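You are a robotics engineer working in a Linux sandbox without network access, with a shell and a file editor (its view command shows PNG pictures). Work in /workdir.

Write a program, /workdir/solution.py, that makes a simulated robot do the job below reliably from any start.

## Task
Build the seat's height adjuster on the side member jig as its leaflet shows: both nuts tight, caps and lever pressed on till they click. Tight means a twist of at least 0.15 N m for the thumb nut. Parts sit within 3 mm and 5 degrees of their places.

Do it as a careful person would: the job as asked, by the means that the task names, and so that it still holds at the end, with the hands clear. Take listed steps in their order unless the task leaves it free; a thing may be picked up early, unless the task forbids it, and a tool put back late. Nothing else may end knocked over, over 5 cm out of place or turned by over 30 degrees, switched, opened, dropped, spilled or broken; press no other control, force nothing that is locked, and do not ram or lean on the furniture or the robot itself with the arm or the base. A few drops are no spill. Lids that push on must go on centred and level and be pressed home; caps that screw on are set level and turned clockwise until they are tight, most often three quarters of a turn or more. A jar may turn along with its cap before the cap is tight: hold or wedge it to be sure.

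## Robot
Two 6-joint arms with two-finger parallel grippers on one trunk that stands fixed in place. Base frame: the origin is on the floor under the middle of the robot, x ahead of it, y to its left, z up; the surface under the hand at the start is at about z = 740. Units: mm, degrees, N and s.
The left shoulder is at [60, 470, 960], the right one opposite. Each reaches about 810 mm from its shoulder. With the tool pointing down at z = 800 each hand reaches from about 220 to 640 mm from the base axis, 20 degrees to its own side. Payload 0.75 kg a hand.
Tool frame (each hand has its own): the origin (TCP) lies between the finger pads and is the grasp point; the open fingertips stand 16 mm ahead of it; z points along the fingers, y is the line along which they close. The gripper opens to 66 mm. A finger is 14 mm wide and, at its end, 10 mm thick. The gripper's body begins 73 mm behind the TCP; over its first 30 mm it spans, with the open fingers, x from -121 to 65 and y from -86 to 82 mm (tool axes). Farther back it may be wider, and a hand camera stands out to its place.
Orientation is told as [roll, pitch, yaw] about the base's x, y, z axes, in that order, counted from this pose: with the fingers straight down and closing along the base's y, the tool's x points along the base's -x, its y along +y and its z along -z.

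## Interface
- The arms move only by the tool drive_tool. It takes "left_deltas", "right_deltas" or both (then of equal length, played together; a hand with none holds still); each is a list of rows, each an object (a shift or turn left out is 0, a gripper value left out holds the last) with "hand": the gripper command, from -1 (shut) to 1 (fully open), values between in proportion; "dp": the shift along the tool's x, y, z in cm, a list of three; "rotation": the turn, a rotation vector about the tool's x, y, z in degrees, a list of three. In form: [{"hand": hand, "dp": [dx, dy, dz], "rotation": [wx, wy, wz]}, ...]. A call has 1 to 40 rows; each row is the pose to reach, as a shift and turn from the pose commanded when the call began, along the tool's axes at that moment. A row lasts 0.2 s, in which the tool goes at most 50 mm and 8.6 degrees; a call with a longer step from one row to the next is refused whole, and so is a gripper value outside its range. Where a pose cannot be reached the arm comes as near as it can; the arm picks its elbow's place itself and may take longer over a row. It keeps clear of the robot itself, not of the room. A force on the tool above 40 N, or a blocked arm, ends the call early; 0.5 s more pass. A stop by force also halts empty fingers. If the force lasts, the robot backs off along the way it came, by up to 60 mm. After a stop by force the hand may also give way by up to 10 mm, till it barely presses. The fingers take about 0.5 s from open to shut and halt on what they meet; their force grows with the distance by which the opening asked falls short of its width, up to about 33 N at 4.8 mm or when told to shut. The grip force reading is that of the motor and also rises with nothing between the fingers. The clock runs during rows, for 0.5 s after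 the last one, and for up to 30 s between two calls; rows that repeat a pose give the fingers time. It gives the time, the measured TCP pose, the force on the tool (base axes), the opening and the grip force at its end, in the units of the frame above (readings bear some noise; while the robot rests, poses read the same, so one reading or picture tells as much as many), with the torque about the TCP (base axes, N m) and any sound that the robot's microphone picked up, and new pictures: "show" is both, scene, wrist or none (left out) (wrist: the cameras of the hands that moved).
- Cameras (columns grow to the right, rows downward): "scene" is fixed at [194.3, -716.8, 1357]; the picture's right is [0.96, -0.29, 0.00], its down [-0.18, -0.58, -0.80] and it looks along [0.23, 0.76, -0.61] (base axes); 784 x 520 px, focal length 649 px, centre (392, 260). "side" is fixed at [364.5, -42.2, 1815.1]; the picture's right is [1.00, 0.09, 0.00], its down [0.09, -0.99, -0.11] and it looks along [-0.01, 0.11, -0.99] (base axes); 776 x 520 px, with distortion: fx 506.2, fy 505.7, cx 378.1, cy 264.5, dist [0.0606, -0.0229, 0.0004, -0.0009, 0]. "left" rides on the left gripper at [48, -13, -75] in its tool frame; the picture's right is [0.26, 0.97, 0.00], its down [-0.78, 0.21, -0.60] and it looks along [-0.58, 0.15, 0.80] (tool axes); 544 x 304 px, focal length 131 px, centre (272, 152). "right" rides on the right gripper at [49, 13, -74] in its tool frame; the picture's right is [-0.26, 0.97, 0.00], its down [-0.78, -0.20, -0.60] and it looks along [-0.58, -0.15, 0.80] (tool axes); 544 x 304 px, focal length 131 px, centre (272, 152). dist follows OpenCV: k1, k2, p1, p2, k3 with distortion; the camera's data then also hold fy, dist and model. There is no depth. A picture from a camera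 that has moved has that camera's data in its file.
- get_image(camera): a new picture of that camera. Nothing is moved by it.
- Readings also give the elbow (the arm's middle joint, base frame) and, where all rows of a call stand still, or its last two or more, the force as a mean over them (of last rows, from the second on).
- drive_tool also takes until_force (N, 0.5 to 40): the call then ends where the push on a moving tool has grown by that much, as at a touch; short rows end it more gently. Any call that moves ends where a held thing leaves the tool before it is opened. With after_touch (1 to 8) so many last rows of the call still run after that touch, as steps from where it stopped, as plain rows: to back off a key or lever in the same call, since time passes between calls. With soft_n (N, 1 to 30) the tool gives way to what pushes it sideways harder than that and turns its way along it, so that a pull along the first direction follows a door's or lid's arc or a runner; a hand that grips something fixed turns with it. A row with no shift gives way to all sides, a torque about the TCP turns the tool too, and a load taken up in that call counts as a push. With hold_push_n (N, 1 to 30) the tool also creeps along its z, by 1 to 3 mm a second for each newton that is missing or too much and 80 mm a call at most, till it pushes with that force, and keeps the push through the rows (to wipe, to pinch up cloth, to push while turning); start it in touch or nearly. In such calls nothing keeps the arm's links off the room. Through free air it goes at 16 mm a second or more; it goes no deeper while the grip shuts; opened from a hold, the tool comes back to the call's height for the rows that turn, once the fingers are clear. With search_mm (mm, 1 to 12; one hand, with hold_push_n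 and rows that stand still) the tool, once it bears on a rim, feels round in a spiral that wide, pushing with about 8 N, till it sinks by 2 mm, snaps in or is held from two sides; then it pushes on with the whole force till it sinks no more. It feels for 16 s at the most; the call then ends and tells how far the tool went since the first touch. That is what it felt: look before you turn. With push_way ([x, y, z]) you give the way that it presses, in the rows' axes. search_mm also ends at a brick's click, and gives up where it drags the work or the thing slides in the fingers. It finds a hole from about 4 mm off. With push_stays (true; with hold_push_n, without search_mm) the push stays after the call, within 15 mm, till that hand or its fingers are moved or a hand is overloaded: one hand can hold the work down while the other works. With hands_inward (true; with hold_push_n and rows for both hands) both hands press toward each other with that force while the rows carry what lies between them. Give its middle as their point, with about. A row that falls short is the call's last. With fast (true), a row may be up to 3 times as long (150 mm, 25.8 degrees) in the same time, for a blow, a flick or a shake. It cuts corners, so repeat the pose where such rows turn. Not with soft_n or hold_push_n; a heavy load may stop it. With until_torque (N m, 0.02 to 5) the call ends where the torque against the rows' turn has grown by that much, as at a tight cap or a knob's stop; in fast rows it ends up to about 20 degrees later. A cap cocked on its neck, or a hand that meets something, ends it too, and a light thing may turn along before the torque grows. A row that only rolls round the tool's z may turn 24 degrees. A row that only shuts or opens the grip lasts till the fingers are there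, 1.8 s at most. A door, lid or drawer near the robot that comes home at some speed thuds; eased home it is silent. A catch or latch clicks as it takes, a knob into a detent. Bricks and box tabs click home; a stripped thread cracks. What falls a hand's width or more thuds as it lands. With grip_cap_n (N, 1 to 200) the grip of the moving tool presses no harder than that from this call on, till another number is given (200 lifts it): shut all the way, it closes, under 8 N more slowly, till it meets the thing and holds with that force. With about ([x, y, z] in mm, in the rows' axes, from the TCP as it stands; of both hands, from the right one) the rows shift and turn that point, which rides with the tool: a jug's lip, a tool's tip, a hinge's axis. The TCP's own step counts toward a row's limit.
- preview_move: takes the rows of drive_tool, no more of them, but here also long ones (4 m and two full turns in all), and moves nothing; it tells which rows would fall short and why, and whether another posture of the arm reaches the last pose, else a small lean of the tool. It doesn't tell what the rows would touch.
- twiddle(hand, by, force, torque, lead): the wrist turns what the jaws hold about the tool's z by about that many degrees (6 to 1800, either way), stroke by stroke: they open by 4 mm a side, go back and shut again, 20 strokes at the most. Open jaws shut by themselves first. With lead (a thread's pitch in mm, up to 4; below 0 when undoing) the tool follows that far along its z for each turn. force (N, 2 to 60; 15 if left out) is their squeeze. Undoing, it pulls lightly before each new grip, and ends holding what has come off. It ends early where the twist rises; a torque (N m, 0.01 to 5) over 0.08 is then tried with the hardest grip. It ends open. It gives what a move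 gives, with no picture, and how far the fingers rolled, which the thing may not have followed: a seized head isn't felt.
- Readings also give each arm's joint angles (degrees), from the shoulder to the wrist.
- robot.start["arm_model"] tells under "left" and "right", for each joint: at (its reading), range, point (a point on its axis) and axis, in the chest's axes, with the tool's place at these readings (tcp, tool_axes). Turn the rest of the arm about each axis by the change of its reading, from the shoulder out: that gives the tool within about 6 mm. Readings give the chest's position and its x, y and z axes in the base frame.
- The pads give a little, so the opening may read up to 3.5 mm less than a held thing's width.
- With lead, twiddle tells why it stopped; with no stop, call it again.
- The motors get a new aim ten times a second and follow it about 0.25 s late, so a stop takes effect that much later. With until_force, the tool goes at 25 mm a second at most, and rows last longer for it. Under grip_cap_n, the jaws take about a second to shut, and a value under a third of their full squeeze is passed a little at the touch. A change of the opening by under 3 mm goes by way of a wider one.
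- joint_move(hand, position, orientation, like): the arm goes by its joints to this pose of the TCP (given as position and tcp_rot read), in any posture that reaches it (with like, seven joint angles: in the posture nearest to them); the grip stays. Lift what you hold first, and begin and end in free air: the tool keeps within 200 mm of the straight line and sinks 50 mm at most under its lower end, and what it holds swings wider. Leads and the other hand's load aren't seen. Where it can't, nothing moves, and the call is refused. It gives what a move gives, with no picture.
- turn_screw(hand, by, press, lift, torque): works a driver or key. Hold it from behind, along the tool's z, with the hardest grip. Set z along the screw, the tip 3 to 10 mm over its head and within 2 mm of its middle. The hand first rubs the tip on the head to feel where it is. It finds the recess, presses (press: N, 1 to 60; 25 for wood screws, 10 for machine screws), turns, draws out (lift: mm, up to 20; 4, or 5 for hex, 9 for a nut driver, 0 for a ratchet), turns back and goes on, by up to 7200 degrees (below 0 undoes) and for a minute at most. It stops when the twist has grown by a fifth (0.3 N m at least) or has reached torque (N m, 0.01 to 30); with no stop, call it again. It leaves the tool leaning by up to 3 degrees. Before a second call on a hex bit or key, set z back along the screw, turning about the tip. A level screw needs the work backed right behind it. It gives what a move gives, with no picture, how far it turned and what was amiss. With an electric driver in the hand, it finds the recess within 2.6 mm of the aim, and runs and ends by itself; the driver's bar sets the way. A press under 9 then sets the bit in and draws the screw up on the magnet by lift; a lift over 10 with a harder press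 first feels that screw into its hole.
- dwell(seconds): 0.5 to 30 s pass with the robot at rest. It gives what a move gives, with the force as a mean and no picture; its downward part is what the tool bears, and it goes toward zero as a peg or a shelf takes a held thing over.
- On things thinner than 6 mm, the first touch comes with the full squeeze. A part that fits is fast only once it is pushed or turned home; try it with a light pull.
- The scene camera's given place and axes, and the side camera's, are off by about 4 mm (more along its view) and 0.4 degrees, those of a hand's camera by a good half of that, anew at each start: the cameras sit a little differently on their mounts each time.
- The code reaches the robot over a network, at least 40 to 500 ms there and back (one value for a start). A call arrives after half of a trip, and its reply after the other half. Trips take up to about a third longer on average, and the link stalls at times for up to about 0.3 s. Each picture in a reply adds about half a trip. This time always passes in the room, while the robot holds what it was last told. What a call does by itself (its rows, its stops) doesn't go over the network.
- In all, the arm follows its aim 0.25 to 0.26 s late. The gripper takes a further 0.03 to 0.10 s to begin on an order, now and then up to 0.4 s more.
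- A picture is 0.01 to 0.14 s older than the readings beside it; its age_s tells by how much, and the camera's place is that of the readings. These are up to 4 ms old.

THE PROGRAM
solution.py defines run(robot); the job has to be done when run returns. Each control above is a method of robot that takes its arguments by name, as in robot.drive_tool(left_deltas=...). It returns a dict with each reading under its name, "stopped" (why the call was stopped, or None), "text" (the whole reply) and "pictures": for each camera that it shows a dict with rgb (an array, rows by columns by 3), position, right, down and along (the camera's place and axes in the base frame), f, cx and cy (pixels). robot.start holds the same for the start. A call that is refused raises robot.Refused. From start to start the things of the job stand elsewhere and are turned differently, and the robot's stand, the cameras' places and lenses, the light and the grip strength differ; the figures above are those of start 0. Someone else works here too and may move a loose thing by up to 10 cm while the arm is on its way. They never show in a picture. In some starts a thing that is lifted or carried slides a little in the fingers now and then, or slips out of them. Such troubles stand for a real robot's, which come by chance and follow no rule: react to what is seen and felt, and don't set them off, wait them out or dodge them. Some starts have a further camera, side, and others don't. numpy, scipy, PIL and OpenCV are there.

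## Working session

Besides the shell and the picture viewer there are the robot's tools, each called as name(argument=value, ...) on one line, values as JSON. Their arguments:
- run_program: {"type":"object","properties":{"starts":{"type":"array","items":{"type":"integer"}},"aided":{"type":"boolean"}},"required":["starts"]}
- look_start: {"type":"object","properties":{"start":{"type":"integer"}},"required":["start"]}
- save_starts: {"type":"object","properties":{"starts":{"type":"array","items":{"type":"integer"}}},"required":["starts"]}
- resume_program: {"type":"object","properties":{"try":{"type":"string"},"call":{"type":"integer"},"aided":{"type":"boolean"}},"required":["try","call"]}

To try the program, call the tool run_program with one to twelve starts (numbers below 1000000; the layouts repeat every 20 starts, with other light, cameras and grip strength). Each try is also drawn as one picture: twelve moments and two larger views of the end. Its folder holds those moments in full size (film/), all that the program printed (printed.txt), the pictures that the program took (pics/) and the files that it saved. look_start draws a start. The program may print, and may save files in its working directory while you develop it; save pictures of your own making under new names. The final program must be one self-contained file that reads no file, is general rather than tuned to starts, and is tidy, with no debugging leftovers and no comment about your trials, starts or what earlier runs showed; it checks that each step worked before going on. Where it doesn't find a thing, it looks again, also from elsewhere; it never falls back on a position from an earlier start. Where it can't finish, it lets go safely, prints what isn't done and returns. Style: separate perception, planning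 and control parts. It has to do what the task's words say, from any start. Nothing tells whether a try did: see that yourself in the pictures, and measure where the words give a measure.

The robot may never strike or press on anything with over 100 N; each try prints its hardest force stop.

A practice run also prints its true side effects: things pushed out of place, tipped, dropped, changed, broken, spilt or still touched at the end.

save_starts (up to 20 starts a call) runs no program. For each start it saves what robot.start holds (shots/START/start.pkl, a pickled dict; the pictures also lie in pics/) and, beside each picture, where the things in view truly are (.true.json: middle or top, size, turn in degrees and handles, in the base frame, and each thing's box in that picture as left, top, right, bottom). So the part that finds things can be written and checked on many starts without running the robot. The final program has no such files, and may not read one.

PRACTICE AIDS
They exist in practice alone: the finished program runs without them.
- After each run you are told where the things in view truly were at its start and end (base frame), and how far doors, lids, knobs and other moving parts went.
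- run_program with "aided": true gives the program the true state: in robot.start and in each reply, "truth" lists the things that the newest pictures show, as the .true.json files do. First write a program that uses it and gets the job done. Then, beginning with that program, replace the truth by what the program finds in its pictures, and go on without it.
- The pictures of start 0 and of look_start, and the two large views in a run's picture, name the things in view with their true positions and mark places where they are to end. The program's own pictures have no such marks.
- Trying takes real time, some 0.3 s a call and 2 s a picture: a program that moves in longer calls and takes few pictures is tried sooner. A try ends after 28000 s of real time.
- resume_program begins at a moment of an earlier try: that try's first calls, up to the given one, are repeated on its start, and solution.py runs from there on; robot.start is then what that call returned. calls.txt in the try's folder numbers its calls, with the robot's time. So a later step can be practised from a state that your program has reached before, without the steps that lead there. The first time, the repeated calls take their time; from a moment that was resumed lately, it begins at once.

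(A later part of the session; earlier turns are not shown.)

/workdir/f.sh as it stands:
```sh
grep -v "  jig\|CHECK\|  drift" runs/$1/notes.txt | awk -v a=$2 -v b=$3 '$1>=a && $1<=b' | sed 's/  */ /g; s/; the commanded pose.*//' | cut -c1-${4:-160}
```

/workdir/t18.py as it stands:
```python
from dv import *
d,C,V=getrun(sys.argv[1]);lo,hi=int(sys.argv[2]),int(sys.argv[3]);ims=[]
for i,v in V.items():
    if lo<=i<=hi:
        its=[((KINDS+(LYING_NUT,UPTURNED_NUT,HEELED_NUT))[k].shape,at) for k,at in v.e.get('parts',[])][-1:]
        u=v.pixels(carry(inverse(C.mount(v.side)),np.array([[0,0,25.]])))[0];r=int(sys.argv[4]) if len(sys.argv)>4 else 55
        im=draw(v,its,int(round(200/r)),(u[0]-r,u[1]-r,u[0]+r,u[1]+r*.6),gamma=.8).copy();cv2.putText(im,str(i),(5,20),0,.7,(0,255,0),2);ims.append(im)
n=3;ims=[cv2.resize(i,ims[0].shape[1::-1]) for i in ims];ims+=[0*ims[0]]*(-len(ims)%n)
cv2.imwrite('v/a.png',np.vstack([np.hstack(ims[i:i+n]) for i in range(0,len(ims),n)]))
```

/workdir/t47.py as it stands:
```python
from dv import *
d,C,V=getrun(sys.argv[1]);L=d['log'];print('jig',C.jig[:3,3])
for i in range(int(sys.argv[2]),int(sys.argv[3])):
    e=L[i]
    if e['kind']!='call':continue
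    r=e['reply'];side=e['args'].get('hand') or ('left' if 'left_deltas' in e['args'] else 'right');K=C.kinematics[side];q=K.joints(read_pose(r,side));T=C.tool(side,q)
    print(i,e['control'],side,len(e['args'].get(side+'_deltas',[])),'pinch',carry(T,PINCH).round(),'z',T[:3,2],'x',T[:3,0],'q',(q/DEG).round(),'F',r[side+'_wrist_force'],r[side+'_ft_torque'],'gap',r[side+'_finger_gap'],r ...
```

View /workdir/v/a.png

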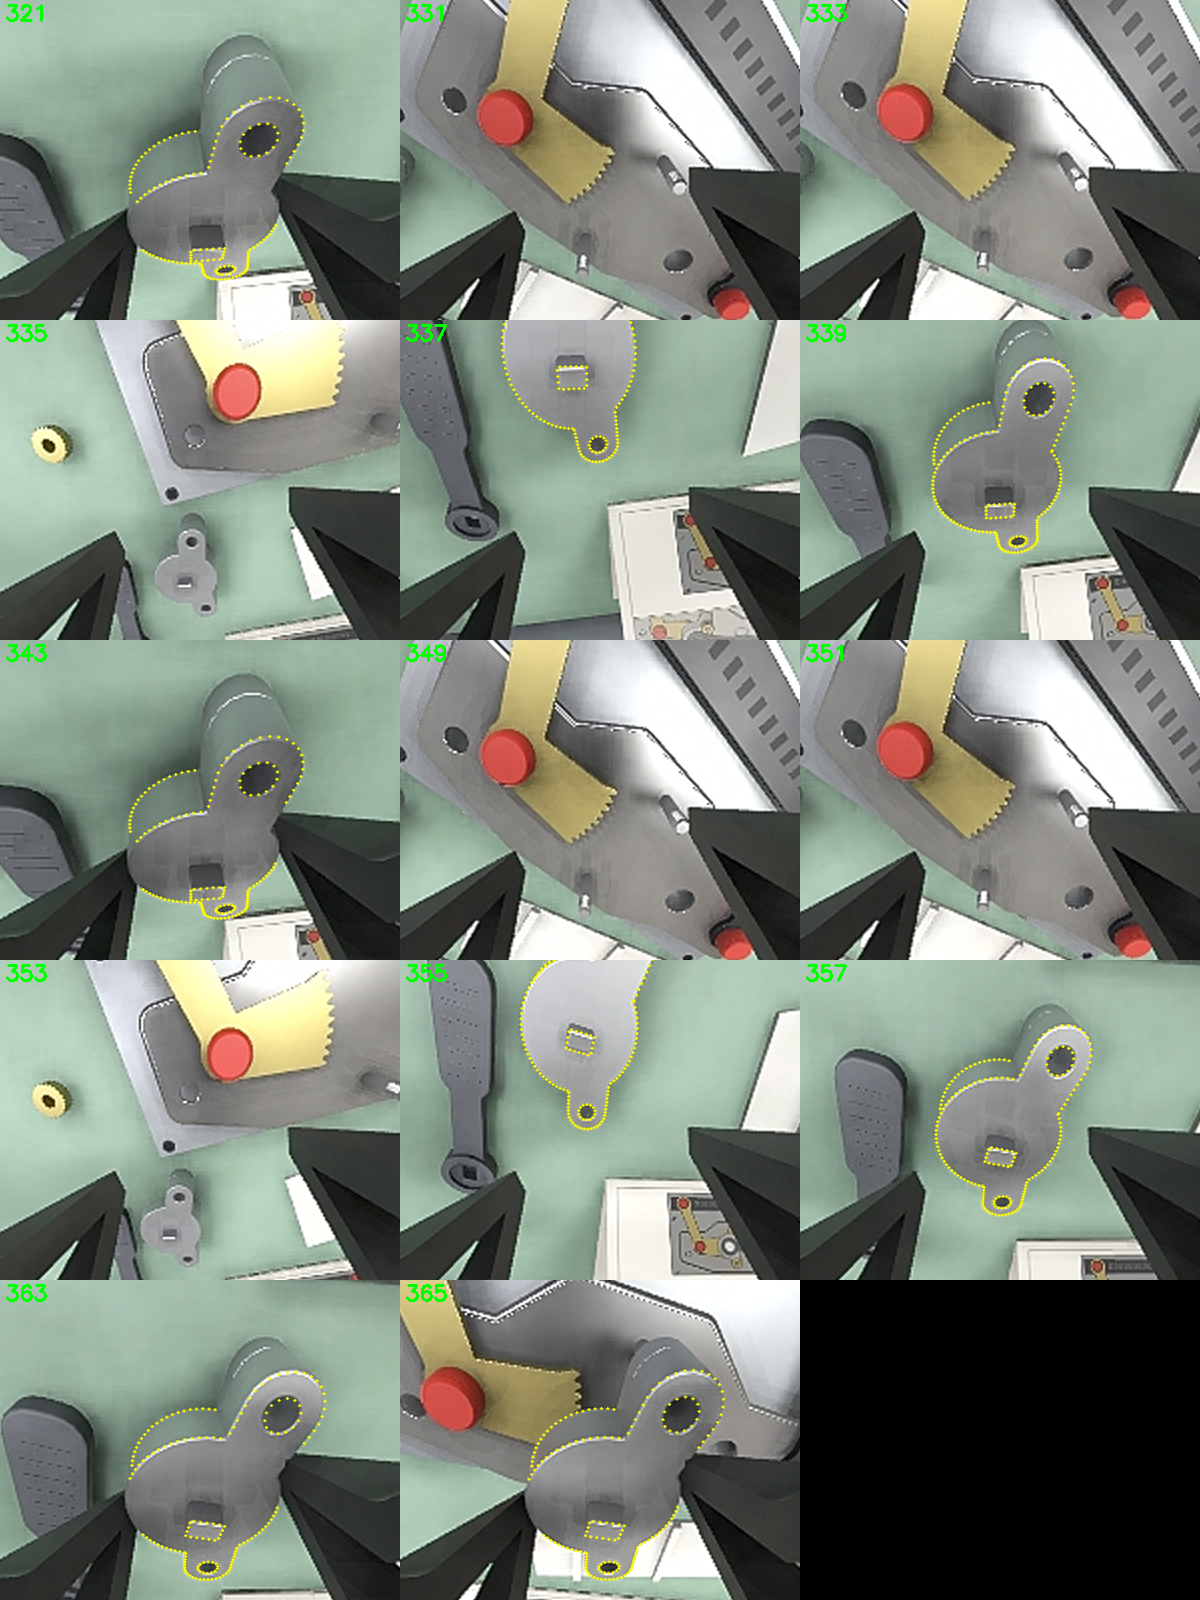

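```bash
cd /workdir; sh f.sh 034_start411 90 143; python3 t47.py 034_start411 96 101 | cut -c1-230; python3 t47.py 034_start411 105 109 | cut -c1-230; python3 t18.py 034_start411 95 116 100; sh f.sh 034_start416 94 140
```

```text
90 track 89 toothed link True 0.95 0.19 [ 0.17 -0.17 -0.01] [ 0.02 -0. -0.27] z 41.98 gap 35.7
94 toothed link left cost 2.56 tilt 9.0 False [430.28 113.53 766. ] w 22.0 False
96 track 95 toothed link True 0.97 0.53 [-1.46 1.11 -0.31] [-0.05 -0.02 1.81] z 25.69 gap 65.7
98 track 97 toothed link True 0.88 0.56 [ 0.37 0.54 -0.25] [-0.12 0. 0.02] z 25.44 gap 33.5
99 TROUBLE the left arm was stopped: stopped (left hand): the force on the tool passed its limit at 40 N (the readings are from after the stop)
102 toothed link left cost 2.67 tilt 6.0 False [431.63 112.93 765.49] w 22.0 False
104 track 103 toothed link True 0.96 0.38 [-0.43 -0.63 -0.15] [-0.05 0. -0.04] z 25.29 gap 66.1
106 track 105 toothed link True 0.89 0.46 [ 0.01 0.72 -0.01] [-0.08 0.01 0.1 ] z 25.28 gap 33.6
108 TROUBLE the left arm was stopped: stopped (left hand): the force on the tool passed its limit at 40 N (the readings are from after the stop)
111 toothed link left cost 2.67 tilt 9.0 False [431.96 113.17 765.37] w 22.0 False
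113 track 112 toothed link True 0.99 0.37 [-0.1 -0.75 -0.1 ] [-0.09 -0.02 -0.14] z 25.18 gap 66.2
115 track 114 toothed link True 0.95 0.44 [ 0.05 0.81 -0.15] [-0.15 0.02 0.07] z 25.03 gap 33.8
117 TROUBLE the left arm was stopped: stopped (left hand): the force on the tool passed its limit at 47 N (the readings are from after the stop)
120 toothed link left cost 4.27 tilt 9.0 False [432.07 113.18 765.2 ] w 22.0 False
122 track 121 toothed link True 0.99 0.38 [-0.12 -1.07 -0.08] [-0.11 0.01 -0.13] z 24.96 gap 66.0
124 track 123 toothed link True 0.9 0.47 [0.28 1.01 0.02] [-0.17 0.01 0.13] z 24.97 gap 33.5
125 TROUBLE the left arm was stopped: stopped (left hand): the force on the tool passed its limit at 40 N (the readings are from after the stop)
128 toothed link left cost 14.03 tilt 7.74 True [431.92 113.09 765.23] w 35.5 False
130 track 129 toothed link True 0.88 0.72 [ 0.91 -0.49 0.34] [ 0.06 -0.24 0.04] z 25.32 gap 66.1
132 track 131 toothed link True 0.93 0.28 [-0.1 0.15 0.51] [ 0.07 0.04 -0.07] z 25.83 gap 49.9
134 approach 0 [-0.28 -0.56 0.07] 0.63
136 track 135 toothed link True 0.95 0.19 [ 0.51 0.42 -0.03] [ 5.65 -0.94 -0.62] z 25.74 gap 34.9
136 route [463. 147. 83.] [464. 161. 82.]
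138 track 137 toothed link False 0.43 0.19 [ 0.11 -0.02 -0.03] [-0.07 -0.49 0.11] z 37.01 gap 34.7
138 SLID? 0.95 0.43 0.99 [-1.46 -0.48 -7.71 -6.27 2.66 1.66]
142 toothed link left cost 3.12 tilt 9.0 False [431.3 128.54 766. ] w 22.0 False
jig [417.43 111.49 739.91]
96 drive_tool left 5 pinch [461. 115. 803.] z [ 0.13  0.11 -0.99] x [-0.66 -0.74 -0.17] q [-45.  56.  57.  10.  66. -95.] F [-10.0, 12.8, 30.2] [-0.1, -0.47, 0.18] gap 33.5 None None
98 joint_move left 0 pinch [460. 114. 804.] z [ 0.13  0.11 -0.99] x [-0.65 -0.74 -0.17] q [-45.  56.  56.  10.  66. -96.] F [2.7, -3.8, 3.7] [0.17, 0.05, -0.01] gap 36.2 stopped (left hand): the force on the tool passed its limit 
99 drive_tool left 1 pinch [460. 114. 804.] z [ 0.13  0.11 -0.99] x [-0.65 -0.74 -0.17] q [-45.  56.  57.  10.  66. -96.] F [0.4, -1.3, 0.8] [0.18, 0.12, 0.01] gap 45.4 None None
100 drive_tool left 5 pinch [459. 115. 828.] z [ 0.13  0.11 -0.99] x [-0.66 -0.73 -0.17] q [-45.  54.  55.  10.  69. -95.] F [-1.6, 1.9, -5.5] [-0.12, -0.18, -0.02] gap 45.4 None None
jig [417.43 111.49 739.91]
106 joint_move left 0 pinch [462. 114. 803.] z [ 0.09  0.07 -0.99] x [-0.66 -0.74 -0.12] q [-44.  56.  56.   7.  66. -93.] F [-10.4, 14.3, 35.4] [0.19, -0.13, 0.26] gap 33.1 None None
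107 joint_move left 0 pinch [464. 111. 804.] z [ 0.11  0.06 -0.99] x [-0.66 -0.74 -0.12] q [-44.  56.  56.   7.  65. -93.] F [-2.2, 1.4, 4.0] [0.03, -0.09, -0.01] gap 33.2 stopped (left hand): the force on the tool passed its limi
108 drive_tool left 1 pinch [464. 111. 804.] z [ 0.1   0.06 -0.99] x [-0.66 -0.74 -0.11] q [-44.  56.  56.   7.  65. -93.] F [-7.4, 5.9, -0.3] [-0.07, -0.12, -0.03] gap 42.0 None None
94 toothed link right cost 3.09 tilt 18.0 False [443.67 27.43 766. ] w 22.0 False
97 track 96 toothed link True 0.95 0.51 [-0.81 -0.04 -0.05] [-0.05 -0.02 0.56] z 25.95 gap 66.3
99 track 98 toothed link True 0.95 0.59 [ 0.18 0.49 -0.18] [-0.04 -0.04 -0.05] z 25.77 gap 37.5
101 approach 0 [ -6.99 -5.23 -32.87] 8.73
103 approach 1 [ -7.09 -5.14 -32.7 ] 8.76
105 approach 2 [ -6.84 -4.95 -32.75] 8.44
107 approach 3 [ -6.91 -4.87 -32.63] 8.45
109 approach 4 [ -6.67 -4.49 -32.72] 8.04
111 approach 5 [ -6.57 -4.49 -32.72] 7.96
113 approach 6 [ -6.57 -4.49 -32.72] 7.96
115 approach 7 [ -6.69 -4.66 -32.81] 8.16
117 approach 8 [ -6.67 -4.61 -32.81] 8.11
119 approach 9 [ -6.57 -4.51 -33.01] 7.97
119 TROUBLE the right hand did not get to its place 241.2
122 toothed link right cost 3.11 tilt 18.0 False [444.27 27.34 765.79] w 22.0 False
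124 track 123 toothed link True 0.93 0.5 [-0.37 -0.2 0.15] [-0.06 0.01 0.01] z 25.92 gap 65.8
126 track 125 toothed link True 0.92 0.59 [ 0.25 -0.03 0.56] [-0.05 0.29 0.11] z 26.48 gap 36.9
128 approach 0 [ 0.33 -0.05 -0.18] 0.33
130 track 129 toothed link True 0.92 0.45 [ 0.59 -0.19 -0.33] [-0.49 0.3 0.02] z 26.15 gap 21.6
130 route [455. 13. 82.] [418. -67. 82.] [408. -86. 67.]
132 track 131 toothed link True 0.96 0.45 [ 0.37 0. -0.6 ] [ 0.55 -3.65 0.03] z 51.35 gap 21.6
132 miss [ 2.99 0.35 22.94 0.5 -3.86 0. ] held [13.89 0.24 16.76]
134 approach 0 [1.23 0.92 2.4 ] 1.55
136 approach 1 [-0.83 1. 0.82] 1.5
136 entry [ 0.83 -1. 19.38]
137 track 136 toothed link True 0.95 0.45 [-0.06 0.04 -0.18] [0.61 0.04 0.06] z 47.61 gap 21.6
137 miss [-0.93 0.94 18.85 0.84 -0.12 -0.17] held [13.89 0.2 16.96]
139 approach 0 [0.82 0.63 2.25] 1.09
```

View /workdir/v/a.png

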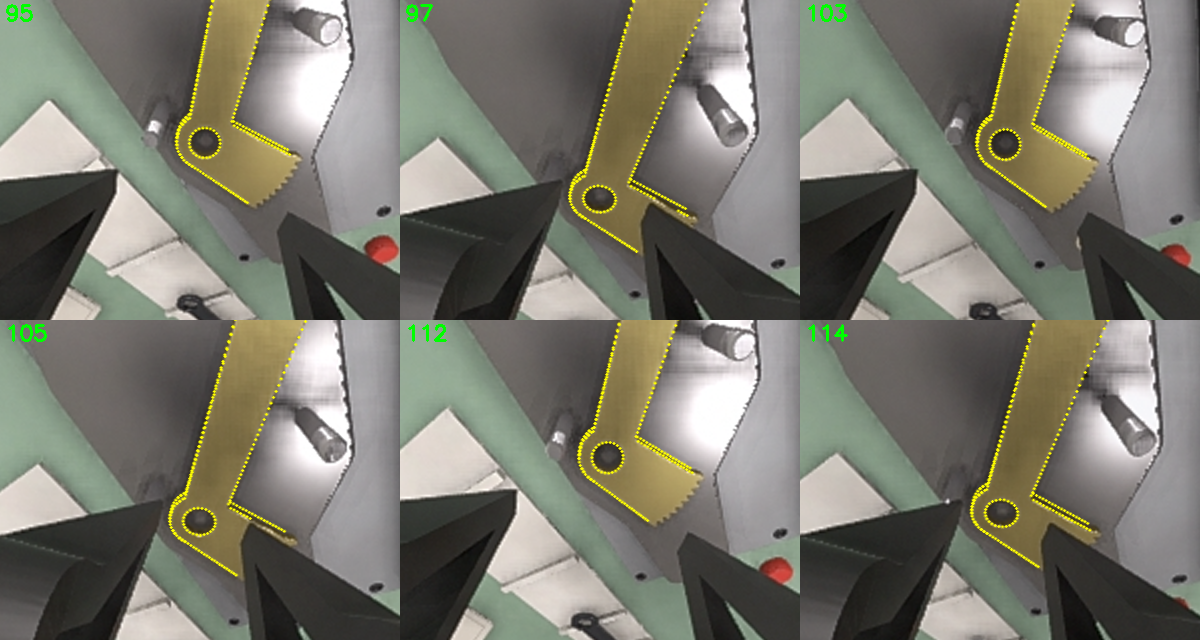

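```bash
cd /workdir && ls && wc -l src/*.py
```

```text
ba.py
base.py
build.py
cal8.pkl
core.py
dev.py
dv.py
e1.py
e2.py
e3.py
e4.py
e5.py
ed.py
f.sh
fing.py
fing2.py
fitlib.py
fr1.py
jigfit.py
jigs.pkl
kin1.pkl
kin1.py
kin2.py
kin3.py
lay.py
mont.py
nt.sh
nuts.pkl
pfit.py
pics
pins.py
pins2.py
rect.py
runs
shots
solution.py
src
src_024
src_025
src_029
src_032
src_033
start0
t1.py
t10.out
t10.py
t10a.out
t11.py
t12.py
t13.py
t14.py
t15.py
t16.py
t17.py
t18.py
t19.py
t2.py
t20.py
t21.py
t22.py
t23.py
t24.py
t25.py
t26.py
t27.py
t28.py
t29.py
t3.py
t30.py
t31.py
t32.py
t33.py
t34.py
t35.py
t36.py
t37.py
t38.py
t39.py
t4.py
t40.py
t41.py
t42.py
t43.py
t44.py
t45.py
t46.py
t47.py
t48.py
t49.py
t5.py
t50.py
t51.py
t52.py
t53.py
t6.py
t7.py
t8.py
t9.py
v
x1.py
x10.py
x11.py
x12.py
x13.py
x14.py
x15.py
x2.py
x3.py
x4.py
x5.py
x6.py
x7.py
x8.py
x9.py
   152 src/s0_common.py
   290 src/s1_shapes.py
   213 src/s2_vision.py
   308 src/s3_find.py
   323 src/s4_plan.py
   279 src/s5_control.py
   109 src/s6_survey.py
   359 src/s7_hand.py
   138 src/s8_job.py
  2171 total
```

```bash
cd /workdir && cat src/s0_common.py src/s1_shapes.py
```

```text
"""Builds the seat height adjuster on the side member jig, as its leaflet shows.

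Perception  finds the jig and the parts in the hand cameras' pictures, and calibrates the
            arms against the jig.
Planning    chooses the hand, the grasp and the way for each part.
Control     moves the soft arms and works the grippers.
The job     takes the leaflet's steps in their order and checks each one.

Lengths are in mm and angles in radians. A pose is a 4 x 4 matrix; a twist is a shift followed
by a rotation vector.
"""
from contextlib import suppress
from copy import copy
from dataclasses import dataclass, field, replace
from functools import cached_property

import cv2
import numpy as np
from scipy.spatial.transform import Rotation

DEG = np.pi / 180
SIDES = ("left", "right")
TABLE_Z = 740.0
TOOL_DOWN = np.diag([-1.0, 1.0, -1.0])


class Trouble(Exception):
    """A step did not work as planned."""


class Hopeless(Trouble):
    """A step cannot be done, however often it is tried."""


# ======================================================================================
# Geometry
# ======================================================================================

def turn(vector):
    return cv2.Rodrigues(np.asarray(vector, float))[0]


def pose(position=(0, 0, 0), axes=np.eye(3)):
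    matrix = np.eye(4)
    matrix[:3, :3], matrix[:3, 3] = axes, position
    return matrix


def level_pose(x, y, z, yaw=0.0):
    return pose((x, y, z), turn((0, 0, yaw)))


def inverse(matrix):
    return pose(-matrix[:3, :3].T @ matrix[:3, 3], matrix[:3, :3].T)


def carry(matrix, points):
    return np.asarray(points, float) @ matrix[:3, :3].T + matrix[:3, 3]


def raised(matrix, height):
    return pose((0, 0, height)) @ matrix


def twisted(matrix, twist):
    """The pose after a twist along its own axes."""
    return matrix @ pose(twist[:3], turn(twist[3:]))


def twist_between(first, second):
    step = inverse(first) @ second
    return np.r_[step[:3, 3], Rotation.from_matrix(step[:3, :3]).as_rotvec()]


def adjoint(matrix):
    """Maps twists from the frame of a pose to the frame that the pose is given in."""
    axes = matrix[:3, :3]
    return np.block([[axes, np.cross(matrix[:3, 3], axes.T).T], [np.zeros((3, 3)), axes]])


def yaw_of(matrix):
    return np.arctan2(matrix[1, 0], matrix[0, 0])


def wrapped(angle):
    return (angle + np.pi) % (2 * np.pi) - np.pi


def unit(vectors):
    return vectors / (np.linalg.norm(vectors, axis=-1, keepdims=True) + 1e-12)


def spread(shift, angle):
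    """Covariance of a twist from its standard deviations in mm and degrees."""
    return np.diag(np.r_[np.ones(3) * shift, np.ones(3) * np.asarray(angle) * DEG] ** 2)


def read_pose(reply, side):
    axes = Rotation.from_euler("xyz", reply[side + "_tcp_rot"], degrees=True).as_matrix()
    return pose(reply[side + "_position"], axes @ TOOL_DOWN)


class Kinematics:
    """An arm with a ball wrist. Joints: waist, shoulder, elbow, forearm, pitch, roll."""

    def __init__(self, start, side):
        model = start["arm_model"][side]
        points = np.array(model["point"]) + np.round(start["chest position"])
        self.shoulder = points[1]
        self.upper_arm = np.linalg.norm(points[3] - points[1])
        self.forearm = np.linalg.norm(points[5] - points[3])
        self.longest_span = self.upper_arm + self.forearm
        self.hand = np.linalg.norm(np.subtract(model["tcp"], model["point"][5]))

    def frames(self, joints):
        """The tool's pose, and the twist that each joint gives, in the base frame."""
        axes, point, twists = np.eye(3), self.shoulder, []
        lengths = (0, self.upper_arm, self.forearm, 0, self.hand, 0)
        for angle, axis, length in zip(joints, (2, 1, 1, 2, 1, 2), lengths):
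            twists.append((point, axes[:, axis]))
            axes = axes @ turn(np.eye(3)[axis] * angle)
            point = point + length * axes[:, 2]
        points, directions = np.swapaxes(twists, 0, 1)
        return pose(point, axes), np.vstack([np.cross(points, directions).T, directions.T])

    def tool(self, joints):
        return self.frames(joints)[0]

    def wrist(self, tools):
        """From the shoulder to the wrist."""
        return tools[..., :3, 3] - self.hand * tools[..., :3, 2] - self.shoulder

    def joints(self, tools):
        """The elbow-up posture for poses; beyond its reach the arm is stretched toward them."""
        wrist = self.wrist(tools)
        x, y, z = np.moveaxis(wrist, -1, 0)
        a, b, span = self.upper_arm, self.forearm, np.linalg.norm(wrist, axis=-1)
        waist, slope = np.arctan2(y, x), np.arctan2(np.hypot(x, y), z)
        upper = slope - np.arccos(np.minimum(1, (a * a + span * span - b * b) / (2 * a * span)))
        lower = slope + np.arccos(np.minimum(1, (b * b + span * span - a * a) / (2 * b * span)))
        forward, left, up = np.moveaxis(tools[..., :3, :3], (-2, -1), (0, 1))
        outward = np.cos(waist) * forward + np.sin(waist) * left
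        aside = np.cos(waist) * left - np.sin(waist) * forward
        across = np.cos(lower) * outward - np.sin(lower) * up
        along = np.sin(lower) * outward + np.cos(lower) * up
        return np.stack([waist, upper, lower - upper, np.arctan2(aside[2], across[2]),
                         np.arccos(np.clip(along[2], -1, 1)), np.arctan2(along[1], -along[0])], -1)

    def leverage(self, joints):
        """The wrist's distance ahead of the shoulder and of the elbow, in half metres."""
        outer = self.forearm * np.sin(joints[..., 1] + joints[..., 2])
        return np.stack([outer + self.upper_arm * np.sin(joints[..., 1]), outer], -1) / 500


# ======================================================================================
# Perception: shapes of the jig, the parts and the fingers
# ======================================================================================

def disc(x, y, radius, first=0, last=360):
    angles = np.linspace(first, last, 48, endpoint=last - first < 360) * DEG
    return np.c_[x + radius * np.cos(angles), y + radius * np.sin(angles)]


def box(x0, x1, y0, y1):
    return np.array([(x0, y0), (x1, y0), (x1, y1), (x0, y1)], float)


def hull(*outlines):
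    return cv2.convexHull(np.vstack(outlines).astype(np.float32))[:, 0].astype(float)


def along_outline(outline, spacing):
    """Evenly spaced points on a closed outline, and its direction at each."""
    sides = np.roll(outline, -1, axis=0) - outline
    ends = np.r_[0, np.cumsum(np.linalg.norm(sides, axis=1))]
    count = max(8, int(ends[-1] / spacing))
    places = (np.arange(count) + 0.5) * ends[-1] / count
    index = np.searchsorted(ends, places) - 1
    directions = unit(sides[index])
    return outline[index] + directions * (places - ends[index])[:, None], directions


class Shape:
    """Flat-topped layers on a common foot: a height map, and points on the edges to look for.

    A layer is (outline, top, edges); a later one replaces the earlier ones where it lies.
    edges names the ends of its wall that show in a picture: "rim", "foot" or both. The walls
    may begin at an overhang, above a narrower foot that does not show.
    """
    CELL = 0.25
    stance = pose()

    def __init__(self, layers, spacing=2.0, overhang=0.0):
        outlines = np.vstack([layer[0] for layer in layers])
        self.corner = outlines.min(0) - 2
        size = np.ceil((outlines.max(0) + 2 - self.corner) / self.CELL).astype(int)
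        self.heights = np.zeros(size[::-1], np.float32)
        for outline, top, _ in layers:
            cells = np.round((outline - self.corner) / self.CELL * 16).astype(np.int32)
            cv2.fillPoly(self.heights, [cells], float(top), shift=4)
        self.core = cv2.erode(self.heights, np.ones((5, 5)))
        self.top = float(self.heights.max())
        points, directions = [], []
        for outline, _, edges in layers:
            places, ways = along_outline(np.asarray(outline, float), spacing)
            beside = [self.height_at(places + step * ways[:, ::-1] * (1, -1))
                      for step in (-0.4, 0.4)]
            low, high = np.sort(beside, axis=0)
            wall = high > low + 0.1
            for name, level in (("rim", high), ("foot", np.maximum(low, overhang))):
                if name in edges:
                    points.append(np.c_[places, level][wall])
                    directions.append(np.c_[ways, 0 * level][wall])
        self.points, self.directions = np.vstack(points), np.vstack(directions)
        self.showing = len(self.points)
        self.outlines = [np.asarray(outline, float) for outline, top, _ in layers if top > 0]
        self.middle = (outlines.min(0) + outlines.max(0)) / 2
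        self.radius = np.linalg.norm(outlines - self.middle, axis=1).max()

    def height_at(self, places, heights=None):
        cells = np.round((places[..., :2] - self.corner) / self.CELL).astype(int)
        rows, columns = self.heights.shape
        heights = self.heights if heights is None else heights
        return heights[cells[..., 1].clip(0, rows - 1), cells[..., 0].clip(0, columns - 1)]

    def hides(self, points, eye):
        """Which points lie behind the shape as seen from the eye, all in the shape's frame."""
        levels = np.arange(0.5, self.top, 1.0)
        share = (levels - points[:, 2:]) / np.maximum(eye[2] - points[:, 2:], 1)
        places = points[:, None] + share[..., None] * (eye - points)[:, None]
        return ((self.height_at(places, self.core) > levels) & (share > 0)).any(1)


class ToppledNut(Shape):
    """A thumb nut that is heeled over toward x.

    Of its points those on its outline show, and those on its top face where that is in sight.
    """
    DRUMS = ((7.5, 0.2, 3.8), (10.6, 3.8, 15.7))    # radius, foot and top of collar and head

    def __init__(self, heel):
        super().__init__([(box(-8, 9, -10.6, 10.6), 21.4, "rim")])
        self.stance = pose((0, 0, 10.7), turn((0, heel, 0))) @ pose((0, 0, -8))
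        ring = np.insert(disc(0, 0, 1), 2, 0, axis=1)
        points, directions = [4.1 * ring[::3] + (0, 0, 15.7)], [np.cross((0, 0, 1), ring[::3])]
        for radius, foot, top in self.DRUMS:
            for z in (foot, *np.arange(foot + 1, top, 1.4), top):
                points.append(radius * ring + (0, 0, z))
                directions.append(np.cross((0, 0, 1), ring) if z in (foot, top)
                                  else 0 * ring + (0, 0, 1))
        self.points, self.showing = carry(self.stance, np.vstack(points)), 90
        self.directions = np.vstack(directions) @ self.stance[:3, :3].T

    def hides(self, points, eye):
        points = carry(inverse(self.stance), points)
        rays = carry(inverse(self.stance), eye) - points
        nearest = -(points * rays)[:, :2].sum(1) / (rays[:, :2] ** 2).sum(1)
        inside = np.zeros(len(points), bool)
        for radius, foot, top in self.DRUMS:
            ends = (np.array([[foot + 0.03], [top - 0.03]]) - points[:, 2]) / (rays[:, 2] + 1e-9)
            passing = points + rays * np.clip(nearest, *np.sort(ends, axis=0))[:, None]
            inside |= np.linalg.norm(passing[:, :2], axis=1) < radius - 0.03
        return inside & ~((points[:, 2] > 15.6) & (unit(rays)[:, 2] > 0.3))


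# The jig's frame: origin on the table under its middle, x away from the rail, y to the front pivot.
BASE_TOP = 10.0
MEMBER_TOP = BASE_TOP + 16
LINK_TOP = MEMBER_TOP + 8.3
PIN_TOP = MEMBER_TOP + 20
RATCHET_TOP = MEMBER_TOP + 29.8
STUD_TOP = MEMBER_TOP + 40
REAR_PIN, FRONT_PIN = (30, -85), (30, 115)
REAR_RAIL_PIN, FRONT_RAIL_PIN = (-65, -115), (-65, 85)
STUDS = ((66, -6), (-6, -6))
MEMBER_OUTLINE = np.array([
    (8.7, 145.9), (4.3, 60.5), (-23.7, 20.4), (-23.7, -41.3), (-2.2, -71.0), (-2.0, -129.7),
    (61.2, -129.6), (83.7, -60.4), (83.7, 30.8), (66.0, 70.4), (57.5, 146.1)])


def jig_shape():
    layers = [(box(-89.5, 89.5, -149.6, 149.6), BASE_TOP, "rim"),
              (box(-79.8, -50.3, -145.1, 139.9), MEMBER_TOP - 0.4, "rim"),
              (MEMBER_OUTLINE, MEMBER_TOP - 0.2, "rim"),
              (disc(35.8, 61.9, 10.9), BASE_TOP, "rim"),
              (disc(45.9, -112.1, 5.9), BASE_TOP, "rim")]
    layers += [(disc(x, y, 4.7), BASE_TOP + 0.55, "rim") for x in (-32, 82) for y in (-140, 140)]
    layers += [(box(-69, -61, y - 2.5, y + 2.5), MEMBER_TOP - 0.2, "rim")
               for y in range(-85, 48, 11)]
    for pin in (REAR_RAIL_PIN, FRONT_RAIL_PIN):
        layers += [(disc(*pin, 11.7), MEMBER_TOP + 2, "rim"), (disc(*pin, 8), MEMBER_TOP + 9, "")]
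    for pin in (REAR_PIN, FRONT_PIN, REAR_RAIL_PIN, FRONT_RAIL_PIN):
        layers += [(disc(*pin, 5), PIN_TOP - 2, ""), (disc(*pin, 3.3), PIN_TOP, "rim")]
    for stud in STUDS:
        layers += [(disc(*stud, 4), STUD_TOP - 1, ""), (disc(*stud, 2.9), STUD_TOP, "rim")]
    return Shape(layers, spacing=3.5)


JIG = jig_shape()
BOTH = "rim foot"
LINK_EYES = ((-49.8, 0, 0), (49.8, 0, 0))


def link_shape(*extras):
    """A bar with an eye at either end; the origin lies midway."""
    layers = [(box(-49.8, 49.8, -10.9, 10.9), 6, BOTH), *extras]
    for radius, top, edges in ((15.85, 6, BOTH), (8.6, 0, "rim")):
        layers += [(disc(x, 0, radius), top, edges) for x in (-49.8, 49.8)]
    return Shape(layers)


def ratchet_shape():
    layers = [(disc(0, 0, 26.7), 29.8, BOTH)]
    layers += [(hull(disc(0, 6, 10.6), disc(x, 12, 10.6)), 29.8, "rim") for x in (-36, 36)]
    layers += [(disc(x, 12, 4.65), 0, "rim") for x in (-36, 36)]
    return Shape(layers + [(box(-3.8, 3.8, -5.6, 5.6), 40.7, "rim")], overhang=11.7)


def lever_shape():
    handle = hull(*[disc(x, y, 9) for x in (74, 119) for y in (-4.7, 4.7)])
    return Shape([(box(0, 70, -9.5, 9.5), 10, BOTH), (handle, 9.5, BOTH),
                  (disc(0, 0, 18.8), 16, BOTH), (disc(0, 0, 13.3), 11, "rim"),
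                  (box(-6.9, 6.9, -4.9, 4.9), 0, "rim")])


def round_shape(*steps, overhang=0.0):
    return Shape([(disc(0, 0, radius), top, edges) for radius, top, edges in steps], 1.5, overhang)


def link_grips(*places):
    return tuple((x, 0, height, yaw, 22) for x in places for height in (-1.5, 1) for yaw in (0, 180))


def sector_grips(radius, width):
    x, y = disc(-49.8, 0, radius, -107.5, -107.5)[0]
    return tuple((x, y, height, yaw, width) for height in (-4.5, -1.5) for yaw in (72.5, -107.5))


def yellow(plan):
    return (plan.blue < -0.1) & (plan.red > 0.03) & (plan.red < 0.6)


def grey(plan):
    return ~plan.table & (plan.blue > 0.05) & (plan.red < 0.35)


@dataclass(eq=False)
class Kind:
    """A kind of part. Its frame lies at its foot."""
    name: str
    count: int
    shape: Shape
    colour: object          # picks its cells from a Plan
    grips: tuple            # (x, y, height of the fingertips, degrees of the hand's yaw, width)
    period: float = 0.0     # the turn after which it looks the same; 0 if it is round
    bulk: float = 7.0       # the height at which its outline shows best
    stored: float = 0.0     # how far above the table it is laid out
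    balance: tuple = (0, 0)  # where its weight acts
    holes: tuple = ((0, 0, 0),)
    pushes: tuple = ()      # like grips: where the fingertips press it home
    sag: float = 0.0        # how far its weight may draw the arm down
    makeshifts: tuple = ()  # grips that serve to bring it within reach, but hardly to mount it
    righted: object = None  # for a toppled part: the kind that tipping it back about y makes of it
    tipping: float = 90 * DEG   # and by how much

    @cached_property
    def spins(self):
        """The turns about its upright axis that leave it looking the same."""
        return np.array([level_pose(0, 0, 0, yaw) for yaw in
                         np.arange(0, 2 * np.pi - 0.01, self.period or 15 * DEG)])


BUSH = Kind("pivot bush", 2,
            round_shape((12, 2.3, "rim"), (8, 9, BOTH), (7, 10, ""), (5.25, 0, "rim")),
            lambda plan: (abs(plan.blue) < 0.08) & (plan.red > 0.08) & (plan.red < 0.35),
            ((0, 0, 3.6, 0, 16),), bulk=3)
CAP = Kind("retaining cap", 4, round_shape((11.8, 12.5, BOTH), (10, 14, "rim")),
           lambda plan: (plan.red > 0.45) & (plan.blue > -0.35), ((0, 0, 4.0, 0, 24),),
           pushes=((0, 0, 14, 0, 0),))
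NUT = Kind("thumb nut", 2, round_shape((10.6, 16, BOTH), (4.1, 0, "rim"), overhang=4),
           lambda plan: yellow(plan) | (~plan.table & (plan.shade > 0.25) & (plan.blue < 0.05)),
           ((0, 0, 5.0, 0, 21.5),), bulk=8)
HUB_CAP = Kind("hub cap", 1, round_shape((12.8, 12.3, BOTH), (11, 14, "rim")),
               lambda plan: grey(plan) & (plan.shade > -0.35), ((0, 0, 6.5, 0, 26),),
               pushes=((0, 0, 14, 0, 0),))
FRONT_LINK = Kind("front link", 1, link_shape(), lambda plan: grey(plan) & (plan.shade < -0.5),
                  link_grips(-12, 0, 12),
                  period=np.pi, bulk=4, stored=12, holes=LINK_EYES)
TOOTHED_LINK = Kind(
    "toothed link", 1,
    link_shape((hull(disc(-49.8, 0, 15.6), disc(-49.8, 0, 49.5, -131, -84)), 6, BOTH),
               (np.vstack([(-49.8, 0), disc(-49.8, 0, 52, -131, -84)]), 6, "")),
    yellow, link_grips(-20, -10), makeshifts=sector_grips(21, 35.5),
    period=2 * np.pi, bulk=4, stored=12, balance=(-22, -8), holes=LINK_EYES)
RATCHET = Kind("ratchet unit", 1, ratchet_shape(), grey,
               tuple((0, 0, 31, k * 90, (12, 8)[k % 2]) for k in range(4))
               + tuple((0, 0, 17, yaw + half, 53) for yaw in range(-30, 31, 15)
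                       for half in (0, 180)),
               period=2 * np.pi, bulk=24, holes=((-36, 12, 0), (36, 12, 0)), sag=9)
LEVER = Kind("height lever", 1, lever_shape(), lambda plan: grey(plan) & (plan.shade < -0.15),
             tuple((x, 0, 2.5, yaw, 19) for x in (38, 50) for yaw in (0, 180))
             + tuple((0, 0, 5, yaw, 37.6) for yaw in (-30, 30, 150, 210)),
             period=2 * np.pi, balance=(50, 0),
             pushes=tuple((0, 0, 16, yaw, 29) for yaw in range(0, 360, 15)))
KINDS = (BUSH, CAP, NUT, HUB_CAP, FRONT_LINK, TOOTHED_LINK, RATCHET, LEVER)
LYING_NUT = replace(NUT, shape=ToppledNut(90 * DEG), period=2 * np.pi, righted=NUT,
                    grips=tuple((-1, 0, 3.5, yaw, 16 if yaw % 180 else 21.5)
                                for yaw in (0, 180, 90, 270)))
HEELED_NUT = replace(LYING_NUT, shape=ToppledNut(52 * DEG), tipping=52 * DEG,
                     grips=tuple((0, 0, 4.5, yaw, 21.5) for yaw in (0, 180)))
UPTURNED_NUT = replace(NUT, shape=round_shape((10.6, 12, BOTH), (7.5, 16, ""), (4.1, 0, "rim")),
                       righted=LYING_NUT, grips=tuple((-2, 0, 1.5, yaw, 21.5) for yaw in (0, 180)))

# What a nut that is taken for one kind may turn out to be: seen from above, and from aslant.
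FROM_ABOVE = {kind: (kind if kind is UPTURNED_NUT else NUT, HEELED_NUT, LYING_NUT)
              for kind in (NUT, UPTURNED_NUT, HEELED_NUT, LYING_NUT)}
FROM_ASLANT = dict.fromkeys((NUT, UPTURNED_NUT), (NUT, UPTURNED_NUT))

FINGERTIP_Z = 17.5
PINCH = np.array([1, 0, FINGERTIP_Z])
CAMERA_PLACE = {"left": (47.65, -12.6, -74.25), "right": (47.65, 12.6, -74.25)}


class Fingers:
    """The fingers at one opening, in the tool's frame: their outline's edges, and their bulk."""

    def __init__(self, gap):
        face = gap / 2 + 0.16
        tip, heel = (7.78, face, FINGERTIP_Z), (-1.82, face, FINGERTIP_Z)
        back = (7.78, face + 2.33, FINGERTIP_Z)
        lines = ((tip, heel, 5, 0.8), (heel, (-18.09, face + 4.33, -30), 16, 0.8),
                 (back, (15.64, face + 17.81, -20), 12, 0.55))
        points = np.vstack([np.add(a, np.subtract(b, a) * np.linspace(1 / n, end, n)[:, None])
                            for a, b, n, end in lines])
        ways = np.vstack([np.tile(unit(np.subtract(b, a)), (n, 1)) for a, b, n, _ in lines])
        self.points = np.vstack([points, points * (1, -1, 1)])
        self.directions = np.vstack([ways, ways * (1, -1, 1)])
        blade = np.array([tip, heel, back, (-29, face + 7, -60), (20, face + 4, -40),
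                          (20, face + 27, -42), (-29, face + 28, -60)])
        drum = np.array([(x, face + y, z) for y in (4, 42) for x, z in
                         ((28, -47), (23, -38), (5, -37), (-45, -70), (28, -66))])
        self.hulls = [hull * (1, sign, 1) for hull in (blade, drum) for sign in (1, -1)]
```

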